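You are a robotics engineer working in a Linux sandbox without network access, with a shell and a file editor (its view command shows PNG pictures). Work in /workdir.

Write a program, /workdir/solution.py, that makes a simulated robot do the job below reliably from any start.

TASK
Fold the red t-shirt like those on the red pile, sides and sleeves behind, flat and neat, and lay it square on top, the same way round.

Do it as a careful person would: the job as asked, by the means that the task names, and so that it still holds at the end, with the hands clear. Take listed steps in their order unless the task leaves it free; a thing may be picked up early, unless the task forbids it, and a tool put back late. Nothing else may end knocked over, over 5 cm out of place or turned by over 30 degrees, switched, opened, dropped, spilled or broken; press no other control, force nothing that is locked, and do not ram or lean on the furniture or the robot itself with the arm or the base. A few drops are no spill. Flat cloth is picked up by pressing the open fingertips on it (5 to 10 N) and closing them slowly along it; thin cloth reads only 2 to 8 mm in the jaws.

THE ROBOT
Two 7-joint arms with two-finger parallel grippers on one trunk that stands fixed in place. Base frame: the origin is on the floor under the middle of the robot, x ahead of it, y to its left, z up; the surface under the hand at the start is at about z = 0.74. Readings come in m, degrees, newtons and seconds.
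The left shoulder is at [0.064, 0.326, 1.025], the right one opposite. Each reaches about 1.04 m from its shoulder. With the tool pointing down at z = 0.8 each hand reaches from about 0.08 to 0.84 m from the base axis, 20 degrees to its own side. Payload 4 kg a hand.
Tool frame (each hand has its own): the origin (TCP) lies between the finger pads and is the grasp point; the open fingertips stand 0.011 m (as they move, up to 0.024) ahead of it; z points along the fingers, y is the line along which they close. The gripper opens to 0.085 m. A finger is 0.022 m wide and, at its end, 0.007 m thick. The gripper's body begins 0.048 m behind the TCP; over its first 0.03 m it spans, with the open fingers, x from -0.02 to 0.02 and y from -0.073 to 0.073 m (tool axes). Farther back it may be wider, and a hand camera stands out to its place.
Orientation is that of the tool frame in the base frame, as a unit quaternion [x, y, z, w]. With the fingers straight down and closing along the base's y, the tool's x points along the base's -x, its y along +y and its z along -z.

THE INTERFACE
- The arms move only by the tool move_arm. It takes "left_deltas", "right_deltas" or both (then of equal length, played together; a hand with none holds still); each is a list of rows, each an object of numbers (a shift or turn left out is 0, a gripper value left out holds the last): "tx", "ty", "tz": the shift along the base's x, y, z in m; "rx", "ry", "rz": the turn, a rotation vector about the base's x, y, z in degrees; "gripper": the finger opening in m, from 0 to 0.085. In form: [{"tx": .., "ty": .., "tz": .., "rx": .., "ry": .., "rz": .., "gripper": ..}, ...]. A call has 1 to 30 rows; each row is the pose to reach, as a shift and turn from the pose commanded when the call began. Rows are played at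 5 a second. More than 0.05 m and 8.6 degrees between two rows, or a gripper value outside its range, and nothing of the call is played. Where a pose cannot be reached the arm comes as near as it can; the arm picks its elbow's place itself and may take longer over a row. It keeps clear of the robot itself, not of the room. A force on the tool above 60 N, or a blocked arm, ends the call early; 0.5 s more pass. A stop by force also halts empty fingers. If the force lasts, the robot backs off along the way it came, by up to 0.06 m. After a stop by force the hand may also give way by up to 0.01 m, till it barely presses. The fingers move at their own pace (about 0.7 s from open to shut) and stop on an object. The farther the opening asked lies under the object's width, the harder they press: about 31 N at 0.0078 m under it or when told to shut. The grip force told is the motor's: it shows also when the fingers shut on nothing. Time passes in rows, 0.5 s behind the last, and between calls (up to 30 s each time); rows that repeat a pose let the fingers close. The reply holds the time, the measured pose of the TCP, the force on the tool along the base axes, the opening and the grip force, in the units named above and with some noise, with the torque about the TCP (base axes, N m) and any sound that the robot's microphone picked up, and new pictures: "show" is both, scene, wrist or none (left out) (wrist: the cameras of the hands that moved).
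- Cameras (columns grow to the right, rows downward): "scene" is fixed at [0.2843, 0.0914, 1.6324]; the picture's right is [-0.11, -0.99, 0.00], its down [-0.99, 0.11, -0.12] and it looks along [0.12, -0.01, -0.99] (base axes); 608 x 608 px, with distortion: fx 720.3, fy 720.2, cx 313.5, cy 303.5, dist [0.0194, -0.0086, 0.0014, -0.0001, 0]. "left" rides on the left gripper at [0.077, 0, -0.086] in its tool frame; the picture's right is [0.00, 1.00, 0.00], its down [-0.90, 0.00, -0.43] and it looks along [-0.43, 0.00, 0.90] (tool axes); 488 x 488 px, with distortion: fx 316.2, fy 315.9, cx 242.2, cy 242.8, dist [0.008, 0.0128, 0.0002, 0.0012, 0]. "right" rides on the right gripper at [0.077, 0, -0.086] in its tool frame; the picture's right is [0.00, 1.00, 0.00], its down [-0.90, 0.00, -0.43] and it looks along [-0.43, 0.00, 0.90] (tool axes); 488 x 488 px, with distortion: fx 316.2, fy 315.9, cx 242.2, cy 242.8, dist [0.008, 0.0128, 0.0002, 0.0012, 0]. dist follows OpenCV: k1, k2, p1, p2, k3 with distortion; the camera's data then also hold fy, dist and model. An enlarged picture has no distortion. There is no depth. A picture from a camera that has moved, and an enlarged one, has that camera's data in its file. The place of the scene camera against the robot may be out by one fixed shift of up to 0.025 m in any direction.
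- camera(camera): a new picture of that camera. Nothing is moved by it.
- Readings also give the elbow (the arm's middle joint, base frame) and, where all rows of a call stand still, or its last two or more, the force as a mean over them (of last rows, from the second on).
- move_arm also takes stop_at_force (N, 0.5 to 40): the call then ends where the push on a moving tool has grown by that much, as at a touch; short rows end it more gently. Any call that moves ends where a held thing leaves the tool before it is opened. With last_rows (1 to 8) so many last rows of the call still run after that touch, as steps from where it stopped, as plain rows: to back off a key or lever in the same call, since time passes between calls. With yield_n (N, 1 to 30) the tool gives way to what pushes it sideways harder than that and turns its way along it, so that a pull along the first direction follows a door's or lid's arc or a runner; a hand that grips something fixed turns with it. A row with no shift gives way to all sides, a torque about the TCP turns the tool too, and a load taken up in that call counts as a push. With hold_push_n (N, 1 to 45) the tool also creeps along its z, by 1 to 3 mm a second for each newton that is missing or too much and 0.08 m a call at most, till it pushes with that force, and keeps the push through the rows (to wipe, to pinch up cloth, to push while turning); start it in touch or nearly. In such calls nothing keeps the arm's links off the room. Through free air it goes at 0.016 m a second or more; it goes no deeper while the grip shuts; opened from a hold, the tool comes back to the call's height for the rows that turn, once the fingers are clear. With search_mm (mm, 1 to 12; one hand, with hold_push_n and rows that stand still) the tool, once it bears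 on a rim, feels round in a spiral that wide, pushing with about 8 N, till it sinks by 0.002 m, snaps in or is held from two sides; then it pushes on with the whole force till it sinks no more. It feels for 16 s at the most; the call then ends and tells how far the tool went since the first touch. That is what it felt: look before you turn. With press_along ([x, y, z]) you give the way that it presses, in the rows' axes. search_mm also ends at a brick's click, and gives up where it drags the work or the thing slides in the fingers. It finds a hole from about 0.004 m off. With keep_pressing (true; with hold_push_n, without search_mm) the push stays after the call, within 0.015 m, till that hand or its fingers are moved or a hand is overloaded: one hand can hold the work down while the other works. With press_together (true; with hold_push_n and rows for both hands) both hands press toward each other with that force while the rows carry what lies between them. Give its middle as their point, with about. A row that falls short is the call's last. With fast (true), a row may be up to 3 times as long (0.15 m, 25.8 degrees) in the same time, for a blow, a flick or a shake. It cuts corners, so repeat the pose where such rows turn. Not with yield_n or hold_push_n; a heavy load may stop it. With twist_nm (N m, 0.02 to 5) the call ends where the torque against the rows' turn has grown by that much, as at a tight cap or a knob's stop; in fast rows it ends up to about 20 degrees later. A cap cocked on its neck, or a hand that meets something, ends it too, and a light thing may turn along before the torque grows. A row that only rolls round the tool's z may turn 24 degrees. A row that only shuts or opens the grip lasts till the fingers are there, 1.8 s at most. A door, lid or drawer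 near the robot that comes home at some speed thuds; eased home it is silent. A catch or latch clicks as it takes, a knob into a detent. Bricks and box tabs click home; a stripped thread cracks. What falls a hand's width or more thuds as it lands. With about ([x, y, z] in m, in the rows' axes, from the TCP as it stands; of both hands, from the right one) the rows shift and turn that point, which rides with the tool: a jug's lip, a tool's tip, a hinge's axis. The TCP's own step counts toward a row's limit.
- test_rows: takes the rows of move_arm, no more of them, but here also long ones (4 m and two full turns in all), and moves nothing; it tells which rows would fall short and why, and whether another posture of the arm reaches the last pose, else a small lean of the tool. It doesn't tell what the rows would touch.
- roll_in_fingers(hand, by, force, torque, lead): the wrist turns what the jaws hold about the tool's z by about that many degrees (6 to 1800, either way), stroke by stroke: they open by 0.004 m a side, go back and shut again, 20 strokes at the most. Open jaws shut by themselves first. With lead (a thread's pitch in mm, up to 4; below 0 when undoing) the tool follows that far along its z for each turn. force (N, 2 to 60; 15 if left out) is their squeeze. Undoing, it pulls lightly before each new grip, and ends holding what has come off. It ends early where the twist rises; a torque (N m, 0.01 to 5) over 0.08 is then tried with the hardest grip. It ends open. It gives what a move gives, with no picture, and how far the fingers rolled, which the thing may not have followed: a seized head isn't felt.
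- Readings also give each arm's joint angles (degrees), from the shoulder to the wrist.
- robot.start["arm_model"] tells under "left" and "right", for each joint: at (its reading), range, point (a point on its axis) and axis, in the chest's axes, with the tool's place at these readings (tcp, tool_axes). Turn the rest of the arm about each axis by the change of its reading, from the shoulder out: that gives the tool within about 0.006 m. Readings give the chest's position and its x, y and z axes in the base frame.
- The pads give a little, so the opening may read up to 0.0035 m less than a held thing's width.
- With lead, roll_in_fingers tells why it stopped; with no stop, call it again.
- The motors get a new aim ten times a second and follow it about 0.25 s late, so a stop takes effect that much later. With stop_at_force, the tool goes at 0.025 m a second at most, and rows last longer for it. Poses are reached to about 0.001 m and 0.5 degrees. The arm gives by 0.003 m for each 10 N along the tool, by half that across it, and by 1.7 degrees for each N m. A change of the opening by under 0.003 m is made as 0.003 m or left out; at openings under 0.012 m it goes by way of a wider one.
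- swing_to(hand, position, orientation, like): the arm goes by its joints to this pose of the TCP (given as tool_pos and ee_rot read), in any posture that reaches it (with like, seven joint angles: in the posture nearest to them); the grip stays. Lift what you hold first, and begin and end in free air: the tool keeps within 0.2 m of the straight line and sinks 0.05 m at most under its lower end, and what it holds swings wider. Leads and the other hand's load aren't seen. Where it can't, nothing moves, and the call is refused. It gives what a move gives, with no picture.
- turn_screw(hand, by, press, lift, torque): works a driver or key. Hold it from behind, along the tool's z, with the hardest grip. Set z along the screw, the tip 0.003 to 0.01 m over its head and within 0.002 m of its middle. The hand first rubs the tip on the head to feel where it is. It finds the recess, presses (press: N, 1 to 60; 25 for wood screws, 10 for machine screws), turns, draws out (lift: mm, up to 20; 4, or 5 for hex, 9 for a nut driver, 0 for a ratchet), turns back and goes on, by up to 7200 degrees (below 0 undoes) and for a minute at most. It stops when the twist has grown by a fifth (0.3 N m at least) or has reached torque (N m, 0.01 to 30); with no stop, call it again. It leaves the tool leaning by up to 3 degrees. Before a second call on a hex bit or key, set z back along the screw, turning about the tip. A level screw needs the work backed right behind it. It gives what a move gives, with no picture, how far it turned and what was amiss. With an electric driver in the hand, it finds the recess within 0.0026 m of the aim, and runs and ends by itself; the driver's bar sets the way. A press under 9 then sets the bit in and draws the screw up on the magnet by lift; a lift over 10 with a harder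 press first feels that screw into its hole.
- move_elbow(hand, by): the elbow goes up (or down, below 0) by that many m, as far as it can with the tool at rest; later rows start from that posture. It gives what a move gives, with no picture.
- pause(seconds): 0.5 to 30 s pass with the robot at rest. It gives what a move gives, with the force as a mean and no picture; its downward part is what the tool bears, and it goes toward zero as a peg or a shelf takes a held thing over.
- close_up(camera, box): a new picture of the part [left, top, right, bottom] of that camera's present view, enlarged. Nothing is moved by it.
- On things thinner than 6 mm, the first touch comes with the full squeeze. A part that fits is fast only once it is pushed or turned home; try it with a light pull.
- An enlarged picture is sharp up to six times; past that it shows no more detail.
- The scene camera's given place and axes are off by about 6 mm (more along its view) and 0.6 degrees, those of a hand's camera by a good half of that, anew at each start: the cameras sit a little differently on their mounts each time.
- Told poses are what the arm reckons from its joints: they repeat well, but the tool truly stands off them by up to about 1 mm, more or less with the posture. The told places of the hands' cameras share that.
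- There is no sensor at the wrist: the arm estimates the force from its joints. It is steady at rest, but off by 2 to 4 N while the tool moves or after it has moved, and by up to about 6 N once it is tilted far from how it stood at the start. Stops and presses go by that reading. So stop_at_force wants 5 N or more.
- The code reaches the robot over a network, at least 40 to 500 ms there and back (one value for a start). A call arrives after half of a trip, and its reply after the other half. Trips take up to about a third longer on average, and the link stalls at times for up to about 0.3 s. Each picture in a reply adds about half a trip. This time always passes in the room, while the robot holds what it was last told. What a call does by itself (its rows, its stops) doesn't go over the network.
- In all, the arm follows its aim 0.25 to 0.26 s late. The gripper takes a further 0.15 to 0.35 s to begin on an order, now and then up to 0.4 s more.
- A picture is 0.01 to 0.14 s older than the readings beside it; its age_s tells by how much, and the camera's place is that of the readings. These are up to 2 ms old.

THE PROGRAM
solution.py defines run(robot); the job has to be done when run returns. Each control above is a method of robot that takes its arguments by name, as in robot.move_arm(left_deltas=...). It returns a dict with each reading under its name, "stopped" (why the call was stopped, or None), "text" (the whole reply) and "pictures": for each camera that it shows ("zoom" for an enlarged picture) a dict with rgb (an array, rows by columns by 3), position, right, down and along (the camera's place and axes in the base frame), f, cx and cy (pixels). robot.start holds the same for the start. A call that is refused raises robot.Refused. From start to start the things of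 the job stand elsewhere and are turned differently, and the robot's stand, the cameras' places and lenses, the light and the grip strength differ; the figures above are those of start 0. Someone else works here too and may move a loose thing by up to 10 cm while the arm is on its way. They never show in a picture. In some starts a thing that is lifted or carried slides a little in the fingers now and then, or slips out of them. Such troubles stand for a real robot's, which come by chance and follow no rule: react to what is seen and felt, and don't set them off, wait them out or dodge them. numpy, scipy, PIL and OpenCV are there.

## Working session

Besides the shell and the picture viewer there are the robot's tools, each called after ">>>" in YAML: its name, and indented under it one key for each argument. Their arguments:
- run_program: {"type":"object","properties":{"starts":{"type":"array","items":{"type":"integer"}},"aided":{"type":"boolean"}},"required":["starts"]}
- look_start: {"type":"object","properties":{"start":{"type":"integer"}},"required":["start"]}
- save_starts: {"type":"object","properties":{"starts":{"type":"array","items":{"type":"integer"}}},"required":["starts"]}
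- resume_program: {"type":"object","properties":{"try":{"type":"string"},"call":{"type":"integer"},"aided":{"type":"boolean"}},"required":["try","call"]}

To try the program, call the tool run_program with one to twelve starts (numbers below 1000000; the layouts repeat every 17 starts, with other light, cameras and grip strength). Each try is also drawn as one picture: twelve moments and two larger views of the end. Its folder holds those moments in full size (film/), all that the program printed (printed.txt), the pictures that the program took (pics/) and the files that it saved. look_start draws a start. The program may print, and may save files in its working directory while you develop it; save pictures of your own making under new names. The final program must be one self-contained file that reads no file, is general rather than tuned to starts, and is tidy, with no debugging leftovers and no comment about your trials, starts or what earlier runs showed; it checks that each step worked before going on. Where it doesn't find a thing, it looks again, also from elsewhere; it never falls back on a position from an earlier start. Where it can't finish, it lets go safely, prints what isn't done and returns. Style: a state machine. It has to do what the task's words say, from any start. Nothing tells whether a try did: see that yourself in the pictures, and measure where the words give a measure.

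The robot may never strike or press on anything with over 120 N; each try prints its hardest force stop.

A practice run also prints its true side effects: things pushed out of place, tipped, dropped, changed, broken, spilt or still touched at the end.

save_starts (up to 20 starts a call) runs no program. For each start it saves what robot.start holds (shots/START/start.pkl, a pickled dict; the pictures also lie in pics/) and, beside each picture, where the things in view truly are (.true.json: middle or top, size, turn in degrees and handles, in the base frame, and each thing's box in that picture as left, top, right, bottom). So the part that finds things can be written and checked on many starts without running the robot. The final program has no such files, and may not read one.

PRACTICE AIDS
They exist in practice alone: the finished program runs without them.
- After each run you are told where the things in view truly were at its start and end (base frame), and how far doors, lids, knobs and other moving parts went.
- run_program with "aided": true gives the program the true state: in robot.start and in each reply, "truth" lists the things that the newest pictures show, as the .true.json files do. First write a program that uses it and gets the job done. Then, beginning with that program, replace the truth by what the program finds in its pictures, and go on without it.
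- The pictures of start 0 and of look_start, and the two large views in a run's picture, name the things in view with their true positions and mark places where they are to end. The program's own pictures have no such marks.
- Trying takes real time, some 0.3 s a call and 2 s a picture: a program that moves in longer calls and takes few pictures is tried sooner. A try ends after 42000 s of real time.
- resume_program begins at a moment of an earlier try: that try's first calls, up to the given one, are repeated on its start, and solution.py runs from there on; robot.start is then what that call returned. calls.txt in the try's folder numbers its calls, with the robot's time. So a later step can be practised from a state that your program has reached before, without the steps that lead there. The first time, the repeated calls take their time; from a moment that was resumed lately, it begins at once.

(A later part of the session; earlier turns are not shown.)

View /workdir/dev/g.png

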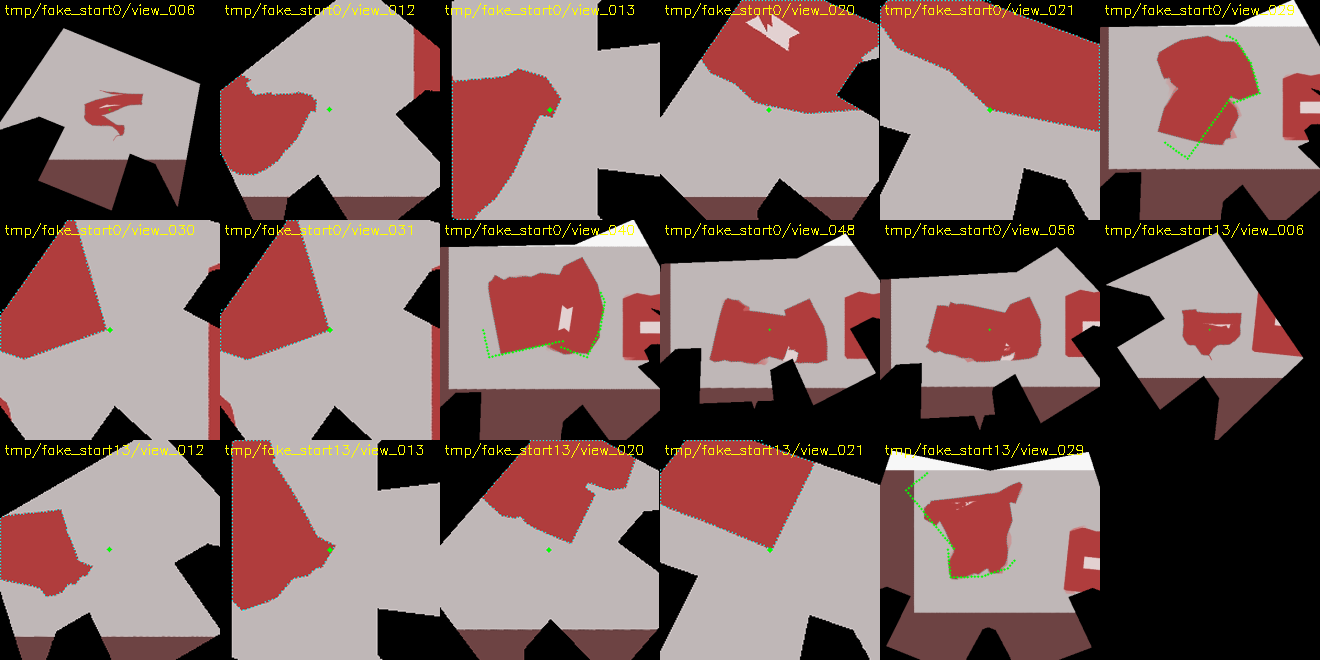

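```bash
cd /workdir; ls; wc -l src/*.py dev/*.py; cat src/a_head.py src/b_arms.py
```

```text
dev
pics
runs
shots
solution.py
src
start0
   51 src/a_head.py
  214 src/b_arms.py
  325 src/c_see.py
  161 src/d_cell.py
  269 src/e_job.py
    4 dev/cfg.py
   16 dev/col.py
   11 dev/e1.py
   26 dev/e2.py
   16 dev/e3.py
  109 dev/fake.py
   11 dev/grid.py
   67 dev/lib.py
    3 dev/matplotlib_free.py
   12 dev/mont.py
   22 dev/ortho.py
   17 dev/sv.py
   17 dev/t2.py
   11 dev/t_h2.py
   12 dev/t_heap.py
   13 dev/t_pile.py
   17 dev/t_table.py
   20 dev/vis.py
   92 dev/wrap.py
 1516 total
"""Unfolds a crumpled t-shirt, folds it like those on the pile and lays it on top."""
import cv2
import numpy as np
from scipy import ndimage, optimize
from scipy.spatial.transform import Rotation

HANDS = ("left", "right")
OPEN = 0.085
FINGERS_DOWN = Rotation.from_quat([0, 1, 0, 0])


class Setback(Exception):
    """A step did not work; the state machine looks again and goes on from what it sees."""


class GiveUp(Exception):
    """The job cannot be finished."""


def norm(v):
    return np.linalg.norm(v, axis=-1)


def unit(v):
    v = np.asarray(v, float)
    return v / max(norm(v), 1e-9)


def heading(v):
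    return float(np.degrees(np.arctan2(v[1], v[0])))


def toward(degrees):
    return np.array([np.cos(np.radians(degrees)), np.sin(np.radians(degrees))])


def left_of(v):
    return np.array([-v[1], v[0]])


def wrap(degrees, period=360.0):
    return (degrees + period / 2) % period - period / 2


def at(xy, z):
    return np.array([xy[0], xy[1], z], float)


def other(hand):
    return HANDS[hand == "left"]


# ---------------------------------------------------------------- moving

def finger_reach(opening):
    """How far the fingertips stand ahead of the TCP: they swing forward as they close."""
    return np.sqrt(0.0578 ** 2 - (opening / 2 - 0.0054) ** 2) - 0.0333


class Pose:
    """A place for the TCP. `yaw` turns the hand about its fingers (at 180 they close along y,
    with the camera on the far side); `lean` is the least tilt of the fingers away from the
    shoulder; `tilt` is a further tilt toward a direction on the table, in degrees."""

    def __init__(self, pos, yaw=None, grip=None, lean=0.0, tilt=(0.0, 0.0)):
        self.pos = np.array(pos, float)
        self.yaw, self.grip, self.lean = yaw, grip, lean
        self.tilt = np.array(tilt, float)

    def but(self, **changes):
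        return Pose(**{**vars(self), **changes})

    def raised(self, by):
        return self.but(pos=self.pos + [0, 0, by])

    def blend(self, goal, t):
        def mix(a, b):
            return a + (b - a) * t
        return Pose(mix(self.pos, goal.pos), mix(self.yaw, goal.yaw), goal.grip,
                    mix(self.lean, goal.lean), mix(self.tilt, goal.tilt))


class Arm:
    """What one arm can reach, and how its hand has to lean to get there."""

    def __init__(self, model, chest):
        points = np.array(model["point"])
        self.shoulder = np.array([*points[0][:2], points[1][2]]) + chest
        self.upper = norm(points[3] - points[1])
        self.fore = norm(points[5] - points[3])
        self.hand = norm(np.array(model["tcp"]) - points[5])

    def radius(self, xy):
        return norm(np.asarray(xy)[..., :2] - self.shoulder[:2])

    def azimuth(self, xy):
        return heading(np.asarray(xy)[:2] - self.shoulder[:2])

    def spare(self, pos):
        """How much farther the stretched arm could reach."""
        return self.upper + self.fore + self.hand - 0.025 - norm(np.asarray(pos) - self.shoulder)

    def ceiling(self, xy):
        """The greatest height that the TCP reaches with ease over this place."""
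        reach = self.upper + self.fore + self.hand - 0.05
        return self.shoulder[2] + np.sqrt(max(reach ** 2 - self.radius(xy) ** 2, 0.0))

    def least_lean(self, pos):
        """The smallest outward tilt of the fingers that keeps elbow and wrist off their stops."""
        lean = np.radians(np.arange(0.0, 135.0, 0.25))
        out = self.radius(pos) - self.hand * np.sin(lean)
        up = pos[2] - self.shoulder[2] + self.hand * np.cos(lean)
        span = np.hypot(out, up)
        longest = self.upper + self.fore - 0.018
        cosine = (span ** 2 + self.fore ** 2 - self.upper ** 2) / (2 * span * self.fore)
        forearm = np.arctan2(up, out) - np.arccos(np.clip(cosine, -1, 1))
        wrist = np.degrees(forearm + np.pi / 2 - lean)
        excess = np.maximum(np.maximum(span - longest, (wrist - 106) / 300), 0)
        return float(np.degrees(lean[np.argmin(excess)]))

    def orientation(self, pose):
        lean = max(pose.lean, self.least_lean(pose.pos))
        tilt = np.radians(lean * toward(self.azimuth(pose.pos)) + pose.tilt)
        return (Rotation.from_rotvec([tilt[1], -tilt[0], 0])
                * Rotation.from_euler("z", pose.yaw, degrees=True) * FINGERS_DOWN)

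    def overlook(self, xy, z, level):
        """A pose at height z from which the hand's camera sees this place past the fingers."""
        out = toward(self.azimuth(xy))
        for radius in np.arange(max(self.radius(xy), 0.27), 0.24, -0.02):
            pos = at(self.shoulder[:2] + radius * out, z)
            lean = self.least_lean(pos)
            slant = np.degrees(np.arctan2(self.radius(xy) - radius - 0.04, z + 0.1 - level))
            if self.spare(pos) > 0.03 and lean <= slant + 16:
                break
        return Pose(pos, self.yaw_for(xy), OPEN, lean=max(lean, slant + 14))

    def yaw_for(self, xy, closing=None, near=None):
        """The yaw at which the fingers close along that heading (else across the arm)."""
        middle = self.azimuth(xy) + 180
        if closing is None:
            return middle
        near = middle if near is None else np.clip(near, middle - 45, middle + 45)
        return near + wrap(closing - 90 - near, 180)


class Arms:
    """Both arms, moved together through lists of poses."""

    def __init__(self, robot):
        self.robot = robot
        self.reading = dict(robot.start)
        chest = np.array(robot.start["chest position"])
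        self.arm = {h: Arm(robot.start["arm_model"][h], chest) for h in HANDS}
        self.pose = {}
        self.sent = {}

    def __getitem__(self, hand):
        return self.arm[hand]

    def pos(self, hand):
        return np.array(self.reading[hand + "_tool_pos"], float)

    def rot(self, hand):
        return Rotation.from_quat(self.reading[hand + "_ee_rot"])

    def width(self, hand):
        return self.reading[hand + "_width"]

    def force(self, hand):
        return np.array(self.reading[hand + "_contact_force"], float)

    def swing(self, hand, pose):
        """Goes to the pose with the elbow up and the wrist's joints near their middles."""
        turn = self.arm[hand].orientation(pose)
        like = [-self.arm[hand].azimuth(pose.pos), 0, 0, 65, 0, 95, 0]
        self.reading.update(self.robot.swing_to(hand=hand, position=pose.pos.tolist(),
                                                orientation=turn.as_quat().tolist(), like=like))
        self.pose[hand] = pose.but(grip=self.width(hand))
        self.sent[hand] = (pose.pos, turn)

    def _leg(self, starts, goals, step, turn):
        """Rows from one pose to the next, for all hands in step."""
        fine = np.linspace(0, 1, 25)
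        need = np.zeros(len(fine) - 1)
        for hand, goal in goals.items():
            poses = [starts[hand].blend(goal, t) for t in fine]
            turns = Rotation.concatenate([self.arm[hand].orientation(p) for p in poses])
            angles = np.degrees((turns[1:] * turns[:-1].inv()).magnitude())
            shift = norm(goal.pos - starts[hand].pos) / len(need)
            need = np.maximum(need, np.maximum(angles / turn, shift / step))
        total = np.concatenate([[0], np.cumsum(need + 1e-9)])
        count = max(1, int(np.ceil(total[-1] - 1e-3)))
        times = np.interp(np.linspace(0, total[-1], count + 1)[1:], total, fine)
        return [{h: starts[h].blend(goals[h], t) for h in goals} for t in times]

    def rows(self, ways, step, turn):
        now = {h: self.pose[h] for h in ways}
        rows = []
        for k in range(max(map(len, ways.values()))):
            goals = {}
            for hand, way in ways.items():
                goal = way[min(k, len(way) - 1)]
                goals[hand] = goal.but(yaw=now[hand].yaw if goal.yaw is None else goal.yaw,
                                       grip=now[hand].grip if goal.grip is None else goal.grip)
            rows += self._leg(now, goals, step[min(k, len(step) - 1)], turn)
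            now = goals
        return rows

    def move(self, ways, step=0.048, turn=14, rest=0, **options):
        """Moves the hands through their poses, `step` m a row (one value, or one for each leg).
        Returns the reason if the call was stopped on the way, else None."""
        ways = {h: w if isinstance(w, list) else [w] for h, w in ways.items()}
        rows = self.rows(ways, np.atleast_1d(step), 6.5 if "stop_at_force" in options else turn)
        rows += [rows[-1]] * rest
        show = options.pop("show", "none")
        for first in range(0, len(rows), 30):
            part = rows[first:first + 30]
            stop = self._play(part, show=show if first + 30 >= len(rows) else "none", **options)
            if stop:
                return stop
        return None

    def _play(self, rows, **options):
        deltas, fast = {}, False
        for hand in rows[0]:
            base_pos, base_turn = last_pos, last_turn = self.sent[hand]
            deltas[hand + "_deltas"] = []
            for pose in (row[hand] for row in rows):
                turn = self.arm[hand].orientation(pose)
                fast |= bool(norm(pose.pos - last_pos) > 0.0495
                             or np.degrees((turn * last_turn.inv()).magnitude()) > 8.4)
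                last_pos, last_turn = pose.pos, turn
                values = [*(pose.pos - base_pos), *(turn * base_turn.inv()).as_rotvec(degrees=True),
                          np.clip(pose.grip, 0, OPEN)]
                deltas[hand + "_deltas"].append(
                    dict(zip(("tx", "ty", "tz", "rx", "ry", "rz", "gripper"), map(float, values))))
        if fast:
            options["fast"] = True
        reply = self.robot.move_arm(**deltas, **options)
        self.reading.update(reply)
        stop = reply["stopped"]
        if not stop and any(norm(self.pos(hand) - pose.pos) > 0.035 for hand, pose in rows[-1].items()):
            stop = "a hand fell short"
        for hand, pose in rows[-1].items():
            if stop:
                turn = self.rot(hand).inv()
                pose = min([row[hand] for row in reversed(rows)] + [self.pose[hand]],
                           key=lambda p: norm(p.pos - self.pos(hand))
                           + 0.1 * (self.arm[hand].orientation(p) * turn).magnitude())
                pose = pose.but(pos=self.pos(hand))
            self.pose[hand] = pose
            loaded = norm(self.force(hand)) > 6 and not stop
            self.sent[hand] = ((pose.pos, self.arm[hand].orientation(pose)) if loaded
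                               else (self.pos(hand), self.rot(hand)))
        return stop

    def pictures(self, hands):
        """The hand cameras' pictures of the last call, each with its gripper's opening."""
        shown = self.reading["pictures"]
        return [dict(shown[hand], opening=self.width(hand)) for hand in hands]

    def holds(self, hand):
        return 0.0008 < self.width(hand) < 0.03 and self.pose[hand].grip == 0
```

```bash
cd /workdir; cat src/c_see.py
```

```text
# ---------------------------------------------------------------- seeing

def redness(rgb):
    rgb = cv2.GaussianBlur(rgb.astype(np.float32), (0, 0), 0.7)
    return (rgb[..., 0] - rgb[..., 1]) / (rgb[..., 0] + rgb[..., 1] + 12)


def project(picture, points):
    """Pixels of points in the base frame; far outside for those behind the camera."""
    offset = np.asarray(points) - np.asarray(picture["position"])
    depth = offset @ np.asarray(picture["along"])
    x = offset @ np.asarray(picture["right"]) / np.maximum(depth, 1e-3)
    y = offset @ np.asarray(picture["down"]) / np.maximum(depth, 1e-3)
    k = picture.get("dist")
    if k is not None:
        r2 = np.minimum(x * x + y * y, 2.0)
        scale = 1 + k[0] * r2 + k[1] * r2 * r2
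        x, y = (x * scale + 2 * k[2] * x * y + k[3] * (r2 + 2 * x * x),
                y * scale + 2 * k[3] * x * y + k[2] * (r2 + 2 * y * y))
    pixels = np.stack([picture["f"] * x + picture["cx"],
                       picture.get("fy", picture["f"]) * y + picture["cy"]], -1)
    return np.where((depth > 0.02)[..., None], np.clip(pixels, -1e4, 1e4), -1e4)


def past_fingers(picture):
    """A weight for each pixel of a hand camera: none where the gripper is in the way."""
    rows, cols = picture["rgb"].shape[:2]
    x = np.abs(np.arange(cols) - picture["cx"])[None, :] / picture["f"]
    y = (np.arange(rows) - picture["cy"])[:, None] / picture["f"]
    gap = 0.29 - 4.0 * (OPEN - picture.get("opening", OPEN))
    free = (y < 0.115) | ((x < gap) & (y < 0.52)) | (x > 0.52 + 1.1 * (y - 0.115))
    free[[0, -1], :] = False
    free[:, [0, -1]] = False
    return np.minimum(cv2.distanceTransform(free.astype(np.uint8), cv2.DIST_L2, 3) / 30, 1)


def disc(radius):
    size = 2 * max(int(round(radius)), 1) + 1
    return cv2.getStructuringElement(cv2.MORPH_ELLIPSE, (size, size))


class TopView:
    """Pictures of the hand cameras, laid together on a level plane at height z."""

    def __init__(self, pictures, z, low=(0.0, -1.3), high=(1.3, 1.3), cell=0.003):
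        self.low, self.cell = np.array(low, float), cell
        self.xy = np.stack(np.meshgrid(*(np.arange(a, b, cell) for a, b in zip(low, high)),
                                       indexing="ij"), -1)
        points = np.dstack([self.xy, np.full(self.xy.shape[:2], z)])
        self.layers = []
        for picture in pictures:
            pixels = project(picture, points).astype(np.float32)
            planes = np.dstack([redness(picture["rgb"]), picture["rgb"].mean(2),
                                past_fingers(picture)]).astype(np.float32)
            red, grey, weight = cv2.split(cv2.remap(planes, pixels, None, cv2.INTER_LINEAR))
            ray = points - np.asarray(picture["position"])
            weight = weight * (ray[..., 2] ** 2 / norm(ray) ** 3) ** 2
            self.layers.append((red, grey, weight))
        total = sum(weight for _, _, weight in self.layers)
        self.seen = total > 0
        self.red = sum(red * weight for red, _, weight in self.layers) / (total + 1e-12)
        self.grey = sum(grey * weight for _, grey, weight in self.layers) / (total + 1e-12)

    def sample(self, plane, points, order=1):
        index = (np.asarray(points, float) - self.low) / self.cell
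        return ndimage.map_coordinates(np.asarray(plane, np.float32), np.moveaxis(index, -1, 0).reshape(2, -1),
                                       order=order).reshape(index.shape[:-1])

    def grow(self, mask, by):
        change = cv2.dilate if by > 0 else cv2.erode
        return change(mask.astype(np.uint8), disc(abs(by) / self.cell)) > 0

    def blobs(self, table=None, without=None, least=0.004):
        """The red things in view, largest first."""
        level = 0.28
        if table is not None:
            margin = table.margin(self.xy)
            level = np.where(margin > 0.012, 0.19, np.where(margin > -0.08, 0.29, 9))
        red = self.red > level
        if without is not None:
            red &= ~without
        speck = 0.004 if table is None else self.cell
        red = self.grow(self.grow(red, -speck), speck)
        labels, count = ndimage.label(red)
        sizes = ndimage.sum(red, labels, range(1, count + 1)) * self.cell ** 2
        return [Blob(self, labels == k + 1) for k in np.argsort(-sizes) if sizes[k] > least]


class Blob:
    """One red thing in a top view, with the pale print on it."""

    def __init__(self, view, red):
        self.view = view
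        self.mask = ndimage.binary_fill_holes(view.grow(view.grow(red, 0.006), -0.006) | red)
        self.points = view.xy[self.mask]
        self.area = len(self.points) * view.cell ** 2
        self.centre = self.points.mean(0)
        contours, _ = cv2.findContours(self.mask.astype(np.uint8), cv2.RETR_EXTERNAL, cv2.CHAIN_APPROX_NONE)
        self.outline = view.low + max(contours, key=len)[:, 0, ::-1] * view.cell
        inside = self.mask.astype(np.uint8)
        signed = cv2.distanceTransform(inside, cv2.DIST_L2, 5) - cv2.distanceTransform(1 - inside, cv2.DIST_L2, 5)
        self.signed = (signed - 0.5 * np.sign(signed)) * view.cell
        self.whole = bool(view.seen[view.grow(self.mask, 0.01)].all())
        pale = (view.grow(self.mask, -0.008) & (view.red < 0.6 * np.median(view.red[red]))
                & (view.grey > 1.3 * np.median(view.grey[red])))
        self.print_points = view.xy[pale]
        self.print_area = len(self.print_points) * view.cell ** 2

    def tip(self, way):
        """The corner that reaches farthest along `way`, the way from it into the cloth, and
        whether the view ends there."""
        tip = self.outline[np.argmax(self.outline @ way)]
        inward = unit(self.points[norm(self.points - tip) < 0.04].mean(0) - tip)
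        cut = self.view.sample(self.view.seen, tip + 0.008 * np.array([way, -inward])).min() < 0.5
        return tip, inward, bool(cut)

    def sharpest(self):
        """The corner that stands out most."""
        size = 2 * int(0.03 / self.view.cell) + 1
        kernel = disc(size // 2).astype(np.float32)
        fill = self.view.sample(cv2.filter2D(self.mask.astype(np.float32), -1, kernel / kernel.sum()), self.outline)
        return self.outline[np.argmin(fill - 1.5 * norm(self.outline - self.centre))]

    def depth(self, points):
        """The distance of the points from the outline, positive inside."""
        index = np.clip((np.asarray(points) - self.view.low) / self.view.cell, 0, np.array(self.mask.shape) - 1.001)
        return self.view.sample(self.signed, self.view.low + index * self.view.cell)

    def edge(self, start, way):
        """Where a ray from inside leaves the cloth."""
        points = start + np.arange(0, 0.8, 0.001)[:, None] * way
        inside = self.depth(points) > 0
        if not inside.any():
            raise Setback("the cloth is not where it was laid")
        first = inside.argmax()
        return points[first + np.append(inside[first:], False).argmin() - 1]


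class Table:
    """The table top: `corner` is its near left corner, `along` runs to the right on its near
    edge and `back` away from the robot."""

    def __init__(self, corner, back, depth):
        self.corner, self.back, self.depth = corner, back, depth
        self.along = -left_of(back)

    def point(self, along, back):
        return self.corner + np.multiply.outer(along, self.along) + np.multiply.outer(back, self.back)

    def local(self, xy):
        offset = np.asarray(xy)[..., :2] - self.corner
        return offset @ self.along, offset @ self.back

    def margin(self, xy):
        along, back = self.local(xy)
        return np.minimum(along, np.minimum(back, self.depth - back))


def find_table(view, inside):
    """The table under the point `inside`, and whether its left end was seen."""
    edge = []
    for red, grey, weight in view.layers:
        seen = view.grow(weight > 0, -0.01) & ~view.grow(view.grow(red > 0.3, -0.006), 0.03)
        top = view.grow(view.grow((red < 0.11) & (grey > 95), -0.012), 0.012)
        edge.append(view.xy[seen & top & ~view.grow(top, -view.cell)])
    edge = np.concatenate(edge)
    best = (0, None, None)
    for angle in np.arange(-65, 65, 0.25):
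        back = toward(angle)
        counts, bins = np.histogram(edge @ back, np.arange(0.1, max(inside @ back - 0.05, 0.15), 0.004))
        counts = np.convolve(counts, [1, 2, 1], "same")
        if counts.max() > best[0]:
            best = (counts.max(), back, bins[counts.argmax()] + 0.002)
    if best[0] * view.cell < 0.5:
        return None, False
    _, back, near = best
    along = -left_of(back)

    def first_edge(start, way, across):
        """How far from `start` the first straight step in brightness lies, and whether there is one."""
        steps = np.arange(0, 1.4, view.cell)
        points = start + steps[:, None, None] * way + across[None, :, None] * left_of(way)
        strength = np.zeros(len(steps) - 4)
        seen_to = 0.0
        for red, grey, weight in view.layers:
            valid = view.sample(view.grow(weight > 0, -0.01) & ~view.grow(red > 0.3, 0.02), points) > 0.9
            value = np.log(view.sample(grey, points) + 10)
            change = np.where(valid[4:] & valid[:-4], value[4:] - value[:-4], np.nan)
            enough = np.isfinite(change).sum(1) > 0.4 * len(across)
            if enough.any():
                low, high = np.nanpercentile(change[enough], [25, 75], axis=1)
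                strength[enough] = np.maximum(strength[enough], np.maximum(low, -high))
                seen_to = max(seen_to, steps[2:-2][enough].max())
        found = np.flatnonzero(strength > 0.05)
        if not len(found):
            return seen_to, False
        return steps[2 + found[0] + strength[found[0]:found[0] + 5].argmax()], True

    foot = inside + (near - inside @ back) * back
    across = np.arange(-0.22, 0.22, 0.01)
    depth = 0.5 + first_edge(foot + 0.5 * back - 0.15 * along, back, across)[0]
    to_left, left_seen = first_edge(foot + 0.33 * back, -along, across)
    return Table(foot - to_left * along, back, depth), left_seen


class Packet:
    """A folded shirt seen from above: its middle, the way to its collar and its size."""

    def __init__(self, centre, up, width, length):
        self.centre, self.up, self.width, self.length = np.array(centre), np.array(up), width, length
        self.side = left_of(self.up)

    def point(self, up, side):
        return self.centre + up * self.up + side * self.side

    def local(self, xy):
        offset = np.asarray(xy)[..., :2] - self.centre
        return offset @ self.up, offset @ self.side

    def corners(self):
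        return np.array([self.point(u * self.length / 2, s * self.width / 2)
                         for u, s in ((1, 1), (1, -1), (-1, -1), (-1, 1))])

    def distance(self, xy):
        """From its edge, negative inside."""
        up, side = self.local(xy)
        up, side = np.abs(up) - self.length / 2, np.abs(side) - self.width / 2
        return np.hypot(np.maximum(up, 0), np.maximum(side, 0)) + np.minimum(np.maximum(up, side), 0)

    def moved(self, by):
        return Packet(self.centre + by, self.up, self.width, self.length)


def fit_packet(blob, up=None):
    """The rectangle along the blob's sides and fold that ends at the collar's points. Unless
    `up` says roughly where the collar is, it is at the end whose edge is the more jagged."""
    centre, size, angle = cv2.minAreaRect(blob.outline.astype(np.float32))
    if (size[0] < size[1]) if up is None else abs(toward(angle) @ up) < 0.7:
        size, angle = size[::-1], angle + 90
    packet = Packet(centre, toward(angle), size[1], size[0])
    along, across = packet.local(blob.outline)
    roughness = []
    for end in (1, -1):
        rim = (end * along > packet.length / 2 - 0.045) & (np.abs(across) < 0.4 * packet.width)
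        curve = np.polyfit(across[rim], along[rim], 2) if rim.sum() > 10 else [0]
        roughness.append(np.std(along[rim] - np.polyval(curve, across[rim])) if rim.any() else 0)
    if roughness[1] > roughness[0] if up is None else packet.up @ up < 0:
        angle, along = angle + 180, -along
    body = blob.outline[along < packet.length / 2 - 0.06]

    def build(p):
        top = np.array(centre) + size[0] * toward(angle) / 2
        way = toward(p[0])
        return Packet(top + p[1] * left_of(way) - p[3] / 2 * way, way, p[2], p[3])

    packet = build(optimize.least_squares(lambda p: build(p).distance(body), [angle, 0, size[1], size[0]],
                                          loss="soft_l1", f_scale=0.003, x_scale=[100, 1, 1, 1]).x)
    along, across = packet.local(blob.outline)
    points = [along[(np.abs(sign * across - 0.07) < 0.05)].max(initial=0) for sign in (1, -1)]
    extra = np.mean(points) - packet.length / 2
    packet = Packet(packet.point(extra / 2, 0), packet.up, packet.width, packet.length + extra)
    packet.misfit = float(np.mean(np.abs(packet.distance(body))))
    return packet


class Side:
    """One half of the shirt's flat pattern, laid on the table. The pattern's axes run from
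    the middle of the hem out to the side and up to the collar."""

    HEM, SLEEVE, NECK = (0.23, 0.0), (0.345, 0.52), (0.072, 0.68)
    PRINT = (0.0, 0.475)
    CORNERS = np.array([(0.08, 0.0), HEM, (0.23, 0.41), (0.26, 0.395), SLEEVE, (0.21, 0.625), NECK, (0.0, 0.667)])
    RIM = np.concatenate([np.linspace(a, b, max(int(norm(b - a) / 0.018), 1), endpoint=False)
                          for a, b in zip(CORNERS, CORNERS[1:])])
    BODY = np.array([(out, up) for out in (-0.06, 0.02, 0.1, 0.18) for up in np.arange(0.05, 0.62, 0.09)])

    def __init__(self, origin, angle, mirror):
        self.origin, self.angle, self.mirror = np.array(origin), angle, mirror
        self.up = toward(angle)
        self.out = mirror * left_of(self.up)

    def point(self, place):
        return self.origin + np.asarray(place) @ np.array([self.out, self.up])

    def misfit(self, blob, shifts=np.zeros(2)):
        shifts = np.asarray(shifts)[..., None, :]
        rim = np.minimum(np.abs(blob.depth(self.point(self.RIM) + shifts)), 0.025)
        body = np.clip(-blob.depth(self.point(self.BODY) + shifts), 0, 0.025)
        return rim.mean(-1) + body.mean(-1)

    def refined(self, blob, around=None):
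        """Moved to fit the outline as a whole, or best around one place of the pattern."""
        pivot = np.array((0.2, 0.35) if around is None else around)
        weight = 1.0 if around is None else np.exp(-(norm(self.RIM - pivot) / 0.16) ** 2)

        def build(p):
            turned = Side((0, 0), self.angle + np.degrees(p[2] / 0.2), self.mirror)
            return Side(self.point(pivot) + p[:2] - turned.point(pivot), turned.angle, self.mirror)

        def residual(p):
            return np.append(weight * blob.depth(build(p).point(self.RIM)), 0.25 * p)

        return build(optimize.least_squares(residual, np.zeros(3), loss="cauchy", f_scale=0.008,
                                            jac=lambda p: optimize.approx_fprime(p, residual, 0.001)).x)


def find_sides(blob, up=None, out=None):
    """The places where one side of the pattern fits the blob's outline, best first; only
    those that face about `up` and `out`, if these are given."""
    anchors = blob.outline[::max(int(0.012 / blob.view.cell), 1)]
    guesses = []
    for mirror in (1, -1):
        for angle in range(0, 360, 5):
            side = Side((0, 0), angle, mirror)
            if up is not None and min(side.up @ up, side.out @ out) < 0.7:
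                continue
            shifts = np.concatenate([anchors - side.point(corner) for corner in (Side.HEM, Side.SLEEVE)])
            misfit = side.misfit(blob, shifts)
            guesses.append((misfit.min(), Side(shifts[misfit.argmin()], angle, mirror)))
    sides = []
    for _, side in sorted(guesses, key=lambda guess: guess[0]):
        if len(sides) < 4 and all(s.mirror != side.mirror or s.up @ side.up < 0.9 for s in sides):
            sides.append(side.refined(blob))
    return sorted(sides, key=lambda side: side.misfit(blob))
```

```bash
cd /workdir; cat src/d_cell.py
```

```text
# ---------------------------------------------------------------- skills

class Bench:
    """The work place as far as it is known, and what the hands can do there."""

    def __init__(self, robot):
        self.arms = Arms(robot)
        self.level = 0.74
        self.table = None
        self.pile = None

    def above(self, xy, height):
        return at(xy, self.level + height)

    def room(self, xy):
        """The distance from the table's edges and from the pile."""
        return np.minimum(self.table.margin(xy), self.pile.distance(xy))

    def best_place(self, cost):
        """The place on the table for which `cost` is least."""
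        along, back = np.meshgrid(np.arange(0.0, 1.4, 0.01), np.arange(0.0, self.table.depth, 0.01))
        places = self.table.point(along.ravel(), back.ravel())
        costs = cost(places)
        return places[np.argmin(costs)], costs.min()

    def beyond(self, hand, xy, radius):
        """How far the places lie outside the ring in which that hand works with ease."""
        r = self.arms[hand].radius(xy)
        return np.maximum(r - radius, 0) + np.maximum(0.3 - r, 0) + np.maximum(0.27 - xy[..., 0], 0)

    def aside(self, hand):
        """A pose out of the other hand's way."""
        arm = self.arms[hand]
        pos = self.above(arm.shoulder[:2] + ([0.33, 0.0] if hand == "left" else [0.3, -0.32]), 0.45)
        return Pose(pos, arm.yaw_for(pos), OPEN, lean=10)

    def go(self, ways, step=0.09, **options):
        """A move that has to arrive, with everything still in the hands that were to keep it."""
        holding = [hand for hand in HANDS if self.arms.holds(hand)]
        stop = self.arms.move(ways, step, **options)
        for hand in holding:
            if self.arms.pose[hand].grip == 0 and not self.arms.holds(hand):
                raise Setback(f"the cloth slipped out of the {hand} hand")
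        if stop:
            raise Setback(stop)

    def look(self, targets, height=0.52, **others):
        """Pictures of places on the table, one for each hand named."""
        poses = {hand: self.arms[hand].overlook(xy, self.level + height, self.level) for hand, xy in targets.items()}
        self.go({**poses, **others}, step=0.12, show="wrist")
        return self.arms.pictures(targets)

    def cloth(self, pictures, near, reach=0.5, height=0.003, cell=0.003):
        """The shirt, or its part around `near`, as these pictures show it."""
        view = TopView(pictures, self.level + height, near - reach, near + reach, cell)
        blobs = view.blobs(self.table, self.pile.distance(view.xy) < 0.025, least=0.0006)
        if not blobs:
            raise Setback("no cloth in view")
        return min(blobs, key=lambda blob: norm(blob.points - near).min() - 2 * blob.area)

    def pinch_pose(self, hand, xy, closing, opening, height=0.0):
        """The pose at which the fingertips stand `height` over the table around xy. They close
        along the heading `closing` where the arm reaches straight down, else across the arm."""
        arm = self.arms[hand]
        pos = self.above(xy, height + finger_reach(opening))
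        lean = arm.least_lean(pos)
        yaw = arm.yaw_for(xy, closing)
        if lean > 1:
            middle, slack = arm.yaw_for(xy), np.degrees(np.arcsin(min(3 / lean, 1)))
            yaw = np.clip(yaw, middle - slack, middle + slack)
        sine, cosine = np.sin(np.radians(lean)), np.cos(np.radians(lean))
        pos = self.above(xy - toward(arm.azimuth(xy)) * (finger_reach(opening) * sine - 0.008 * min(lean / 8, 1)),
                         height + finger_reach(opening) * cosine + 0.011 * sine)
        return Pose(pos, yaw, opening, lean)

    def hover_pose(self, hand, xy, closing, distance=0.13):
        """Drawn back along the fingers from a pinch, so that the camera sees the place between them."""
        pose = self.pinch_pose(hand, xy, closing, OPEN)
        return pose.but(pos=pose.pos - distance * self.arms[hand].orientation(pose).apply([0, 0, 1]))

    def pinch(self, places, opening=0.04, thick=0.002):
        """Presses the open fingertips on the cloth and shuts them slowly along it.
        `places` holds for each hand the point and the heading along which to close."""
        poses = {hand: self.pinch_pose(hand, xy, closing, opening) for hand, (xy, closing) in places.items()}
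        self.go({hand: [pose.raised(thick + 0.05), pose.raised(thick + 0.012)] for hand, pose in poses.items()},
                step=[0.09, 0.04])
        ways = {}
        grips = np.linspace(opening, 0, int(np.ceil(opening / 0.011)) + 1)[1:]
        for hand, pose in poses.items():
            if not self.arms.move({hand: pose.raised(-0.014)}, 0.005, stop_at_force=6):
                raise Setback("the fingers did not meet the table")
            ways[hand] = [self.arms.pose[hand].raised(finger_reach(grip) - finger_reach(opening) - 0.002
                                                      + 0.0006 * (k % 2)).but(grip=grip) for k, grip in enumerate(grips)]
        self.go(ways, step=0.04)
        for hand in places:
            if not self.arms.holds(hand):
                raise Setback(f"the {hand} hand pinched nothing")

    def pinch_tips(self, tips, inset=0.022, thick=0.002):
        """Looks closely at corners of the cloth and pinches them.
        `tips` holds for each hand the corner and the way that it points."""
        for _ in range(3):
            self.go({hand: self.hover_pose(hand, tip, heading(way) + 90) for hand, (tip, way) in tips.items()},
                    show="wrist")
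            places, moved = {}, {}
            for hand, (tip, way) in tips.items():
                blob = self.cloth(self.arms.pictures([hand]), tip, reach=0.14, height=0.006, cell=0.0015)
                tip, inward, cut = blob.tip(way)
                moved[hand] = (tip, way)
                if not cut:
                    places[hand] = (tip + inset * inward, heading(inward) + 90)
            if len(places) == len(tips):
                return self.pinch(places, thick=thick)
            tips = moved
        raise Setback("the corner is not where it was seen")

    def release(self, hands, opening=0.035, rise=0.1):
        """Opens the fingers where they are and draws them back off the cloth."""
        ways = {}
        for hand in hands:
            pose = self.arms.pose[hand]
            away = unit([0, 0, 1] - self.arms.rot(hand).apply([0, 0, 1]))
            ways[hand] = [pose.but(pos=pose.pos + way * away, grip=opening) for way in (0.001, 0.002, 0.005, 0.025, rise)]
        self.go(ways, step=[0.04] * 4 + [0.08])

    def tension(self):
        """How hard the cloth between the hands pulls them together."""
        way = unit(self.arms.pos("right") - self.arms.pos("left"))
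        return float((self.arms.force("left") - self.arms.force("right")) @ way / 2)

    def held(self, hand, xy, height, **pose):
        """A pose for a hand that carries cloth."""
        return Pose(self.above(xy, height), **pose)

    def lift(self, hands, height=0.06):
        return {hand: self.arms.pose[hand].raised(height) for hand in hands}

    @staticmethod
    def through(*stations):
        """The ways of the hands through stations, each of which has a pose for every hand."""
        return {hand: [station[hand] for station in stations] for hand in stations[0]}

    def lane(self, offsets, extent, x):
        """Where along the table to put cloth that spreads over `extent` from there, so that the
        hands, at their `offsets` from there, reach best when they are about x ahead."""
        free = self.table.local(self.pile.corners())[0].min()
        along = np.arange(-0.2, 1.6, 0.01)
        cost = 6 * (np.maximum(0.03 - along - min(extent), 0) + np.maximum(along + max(extent) + 0.04 - free, 0))
        back = np.clip(self.table.local([x, 0])[1], 0.1, 0.6)
        cost += np.max([self.arms[hand].radius(self.table.point(along + offset, back + 0 * along))
                        for hand, offset in offsets.items()], axis=0)
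        return along[np.argmin(cost)]

    def back_limits(self, hand, along, radius):
        """The nearest and the farthest distance from the table's front edge at which that hand can work."""
        back = np.arange(-0.15, self.table.depth - 0.07, 0.005)
        beyond = self.beyond(hand, self.table.point(along + 0 * back, back), radius)
        back = back[beyond <= beyond.min()]
        return back[0], back[-1]
```

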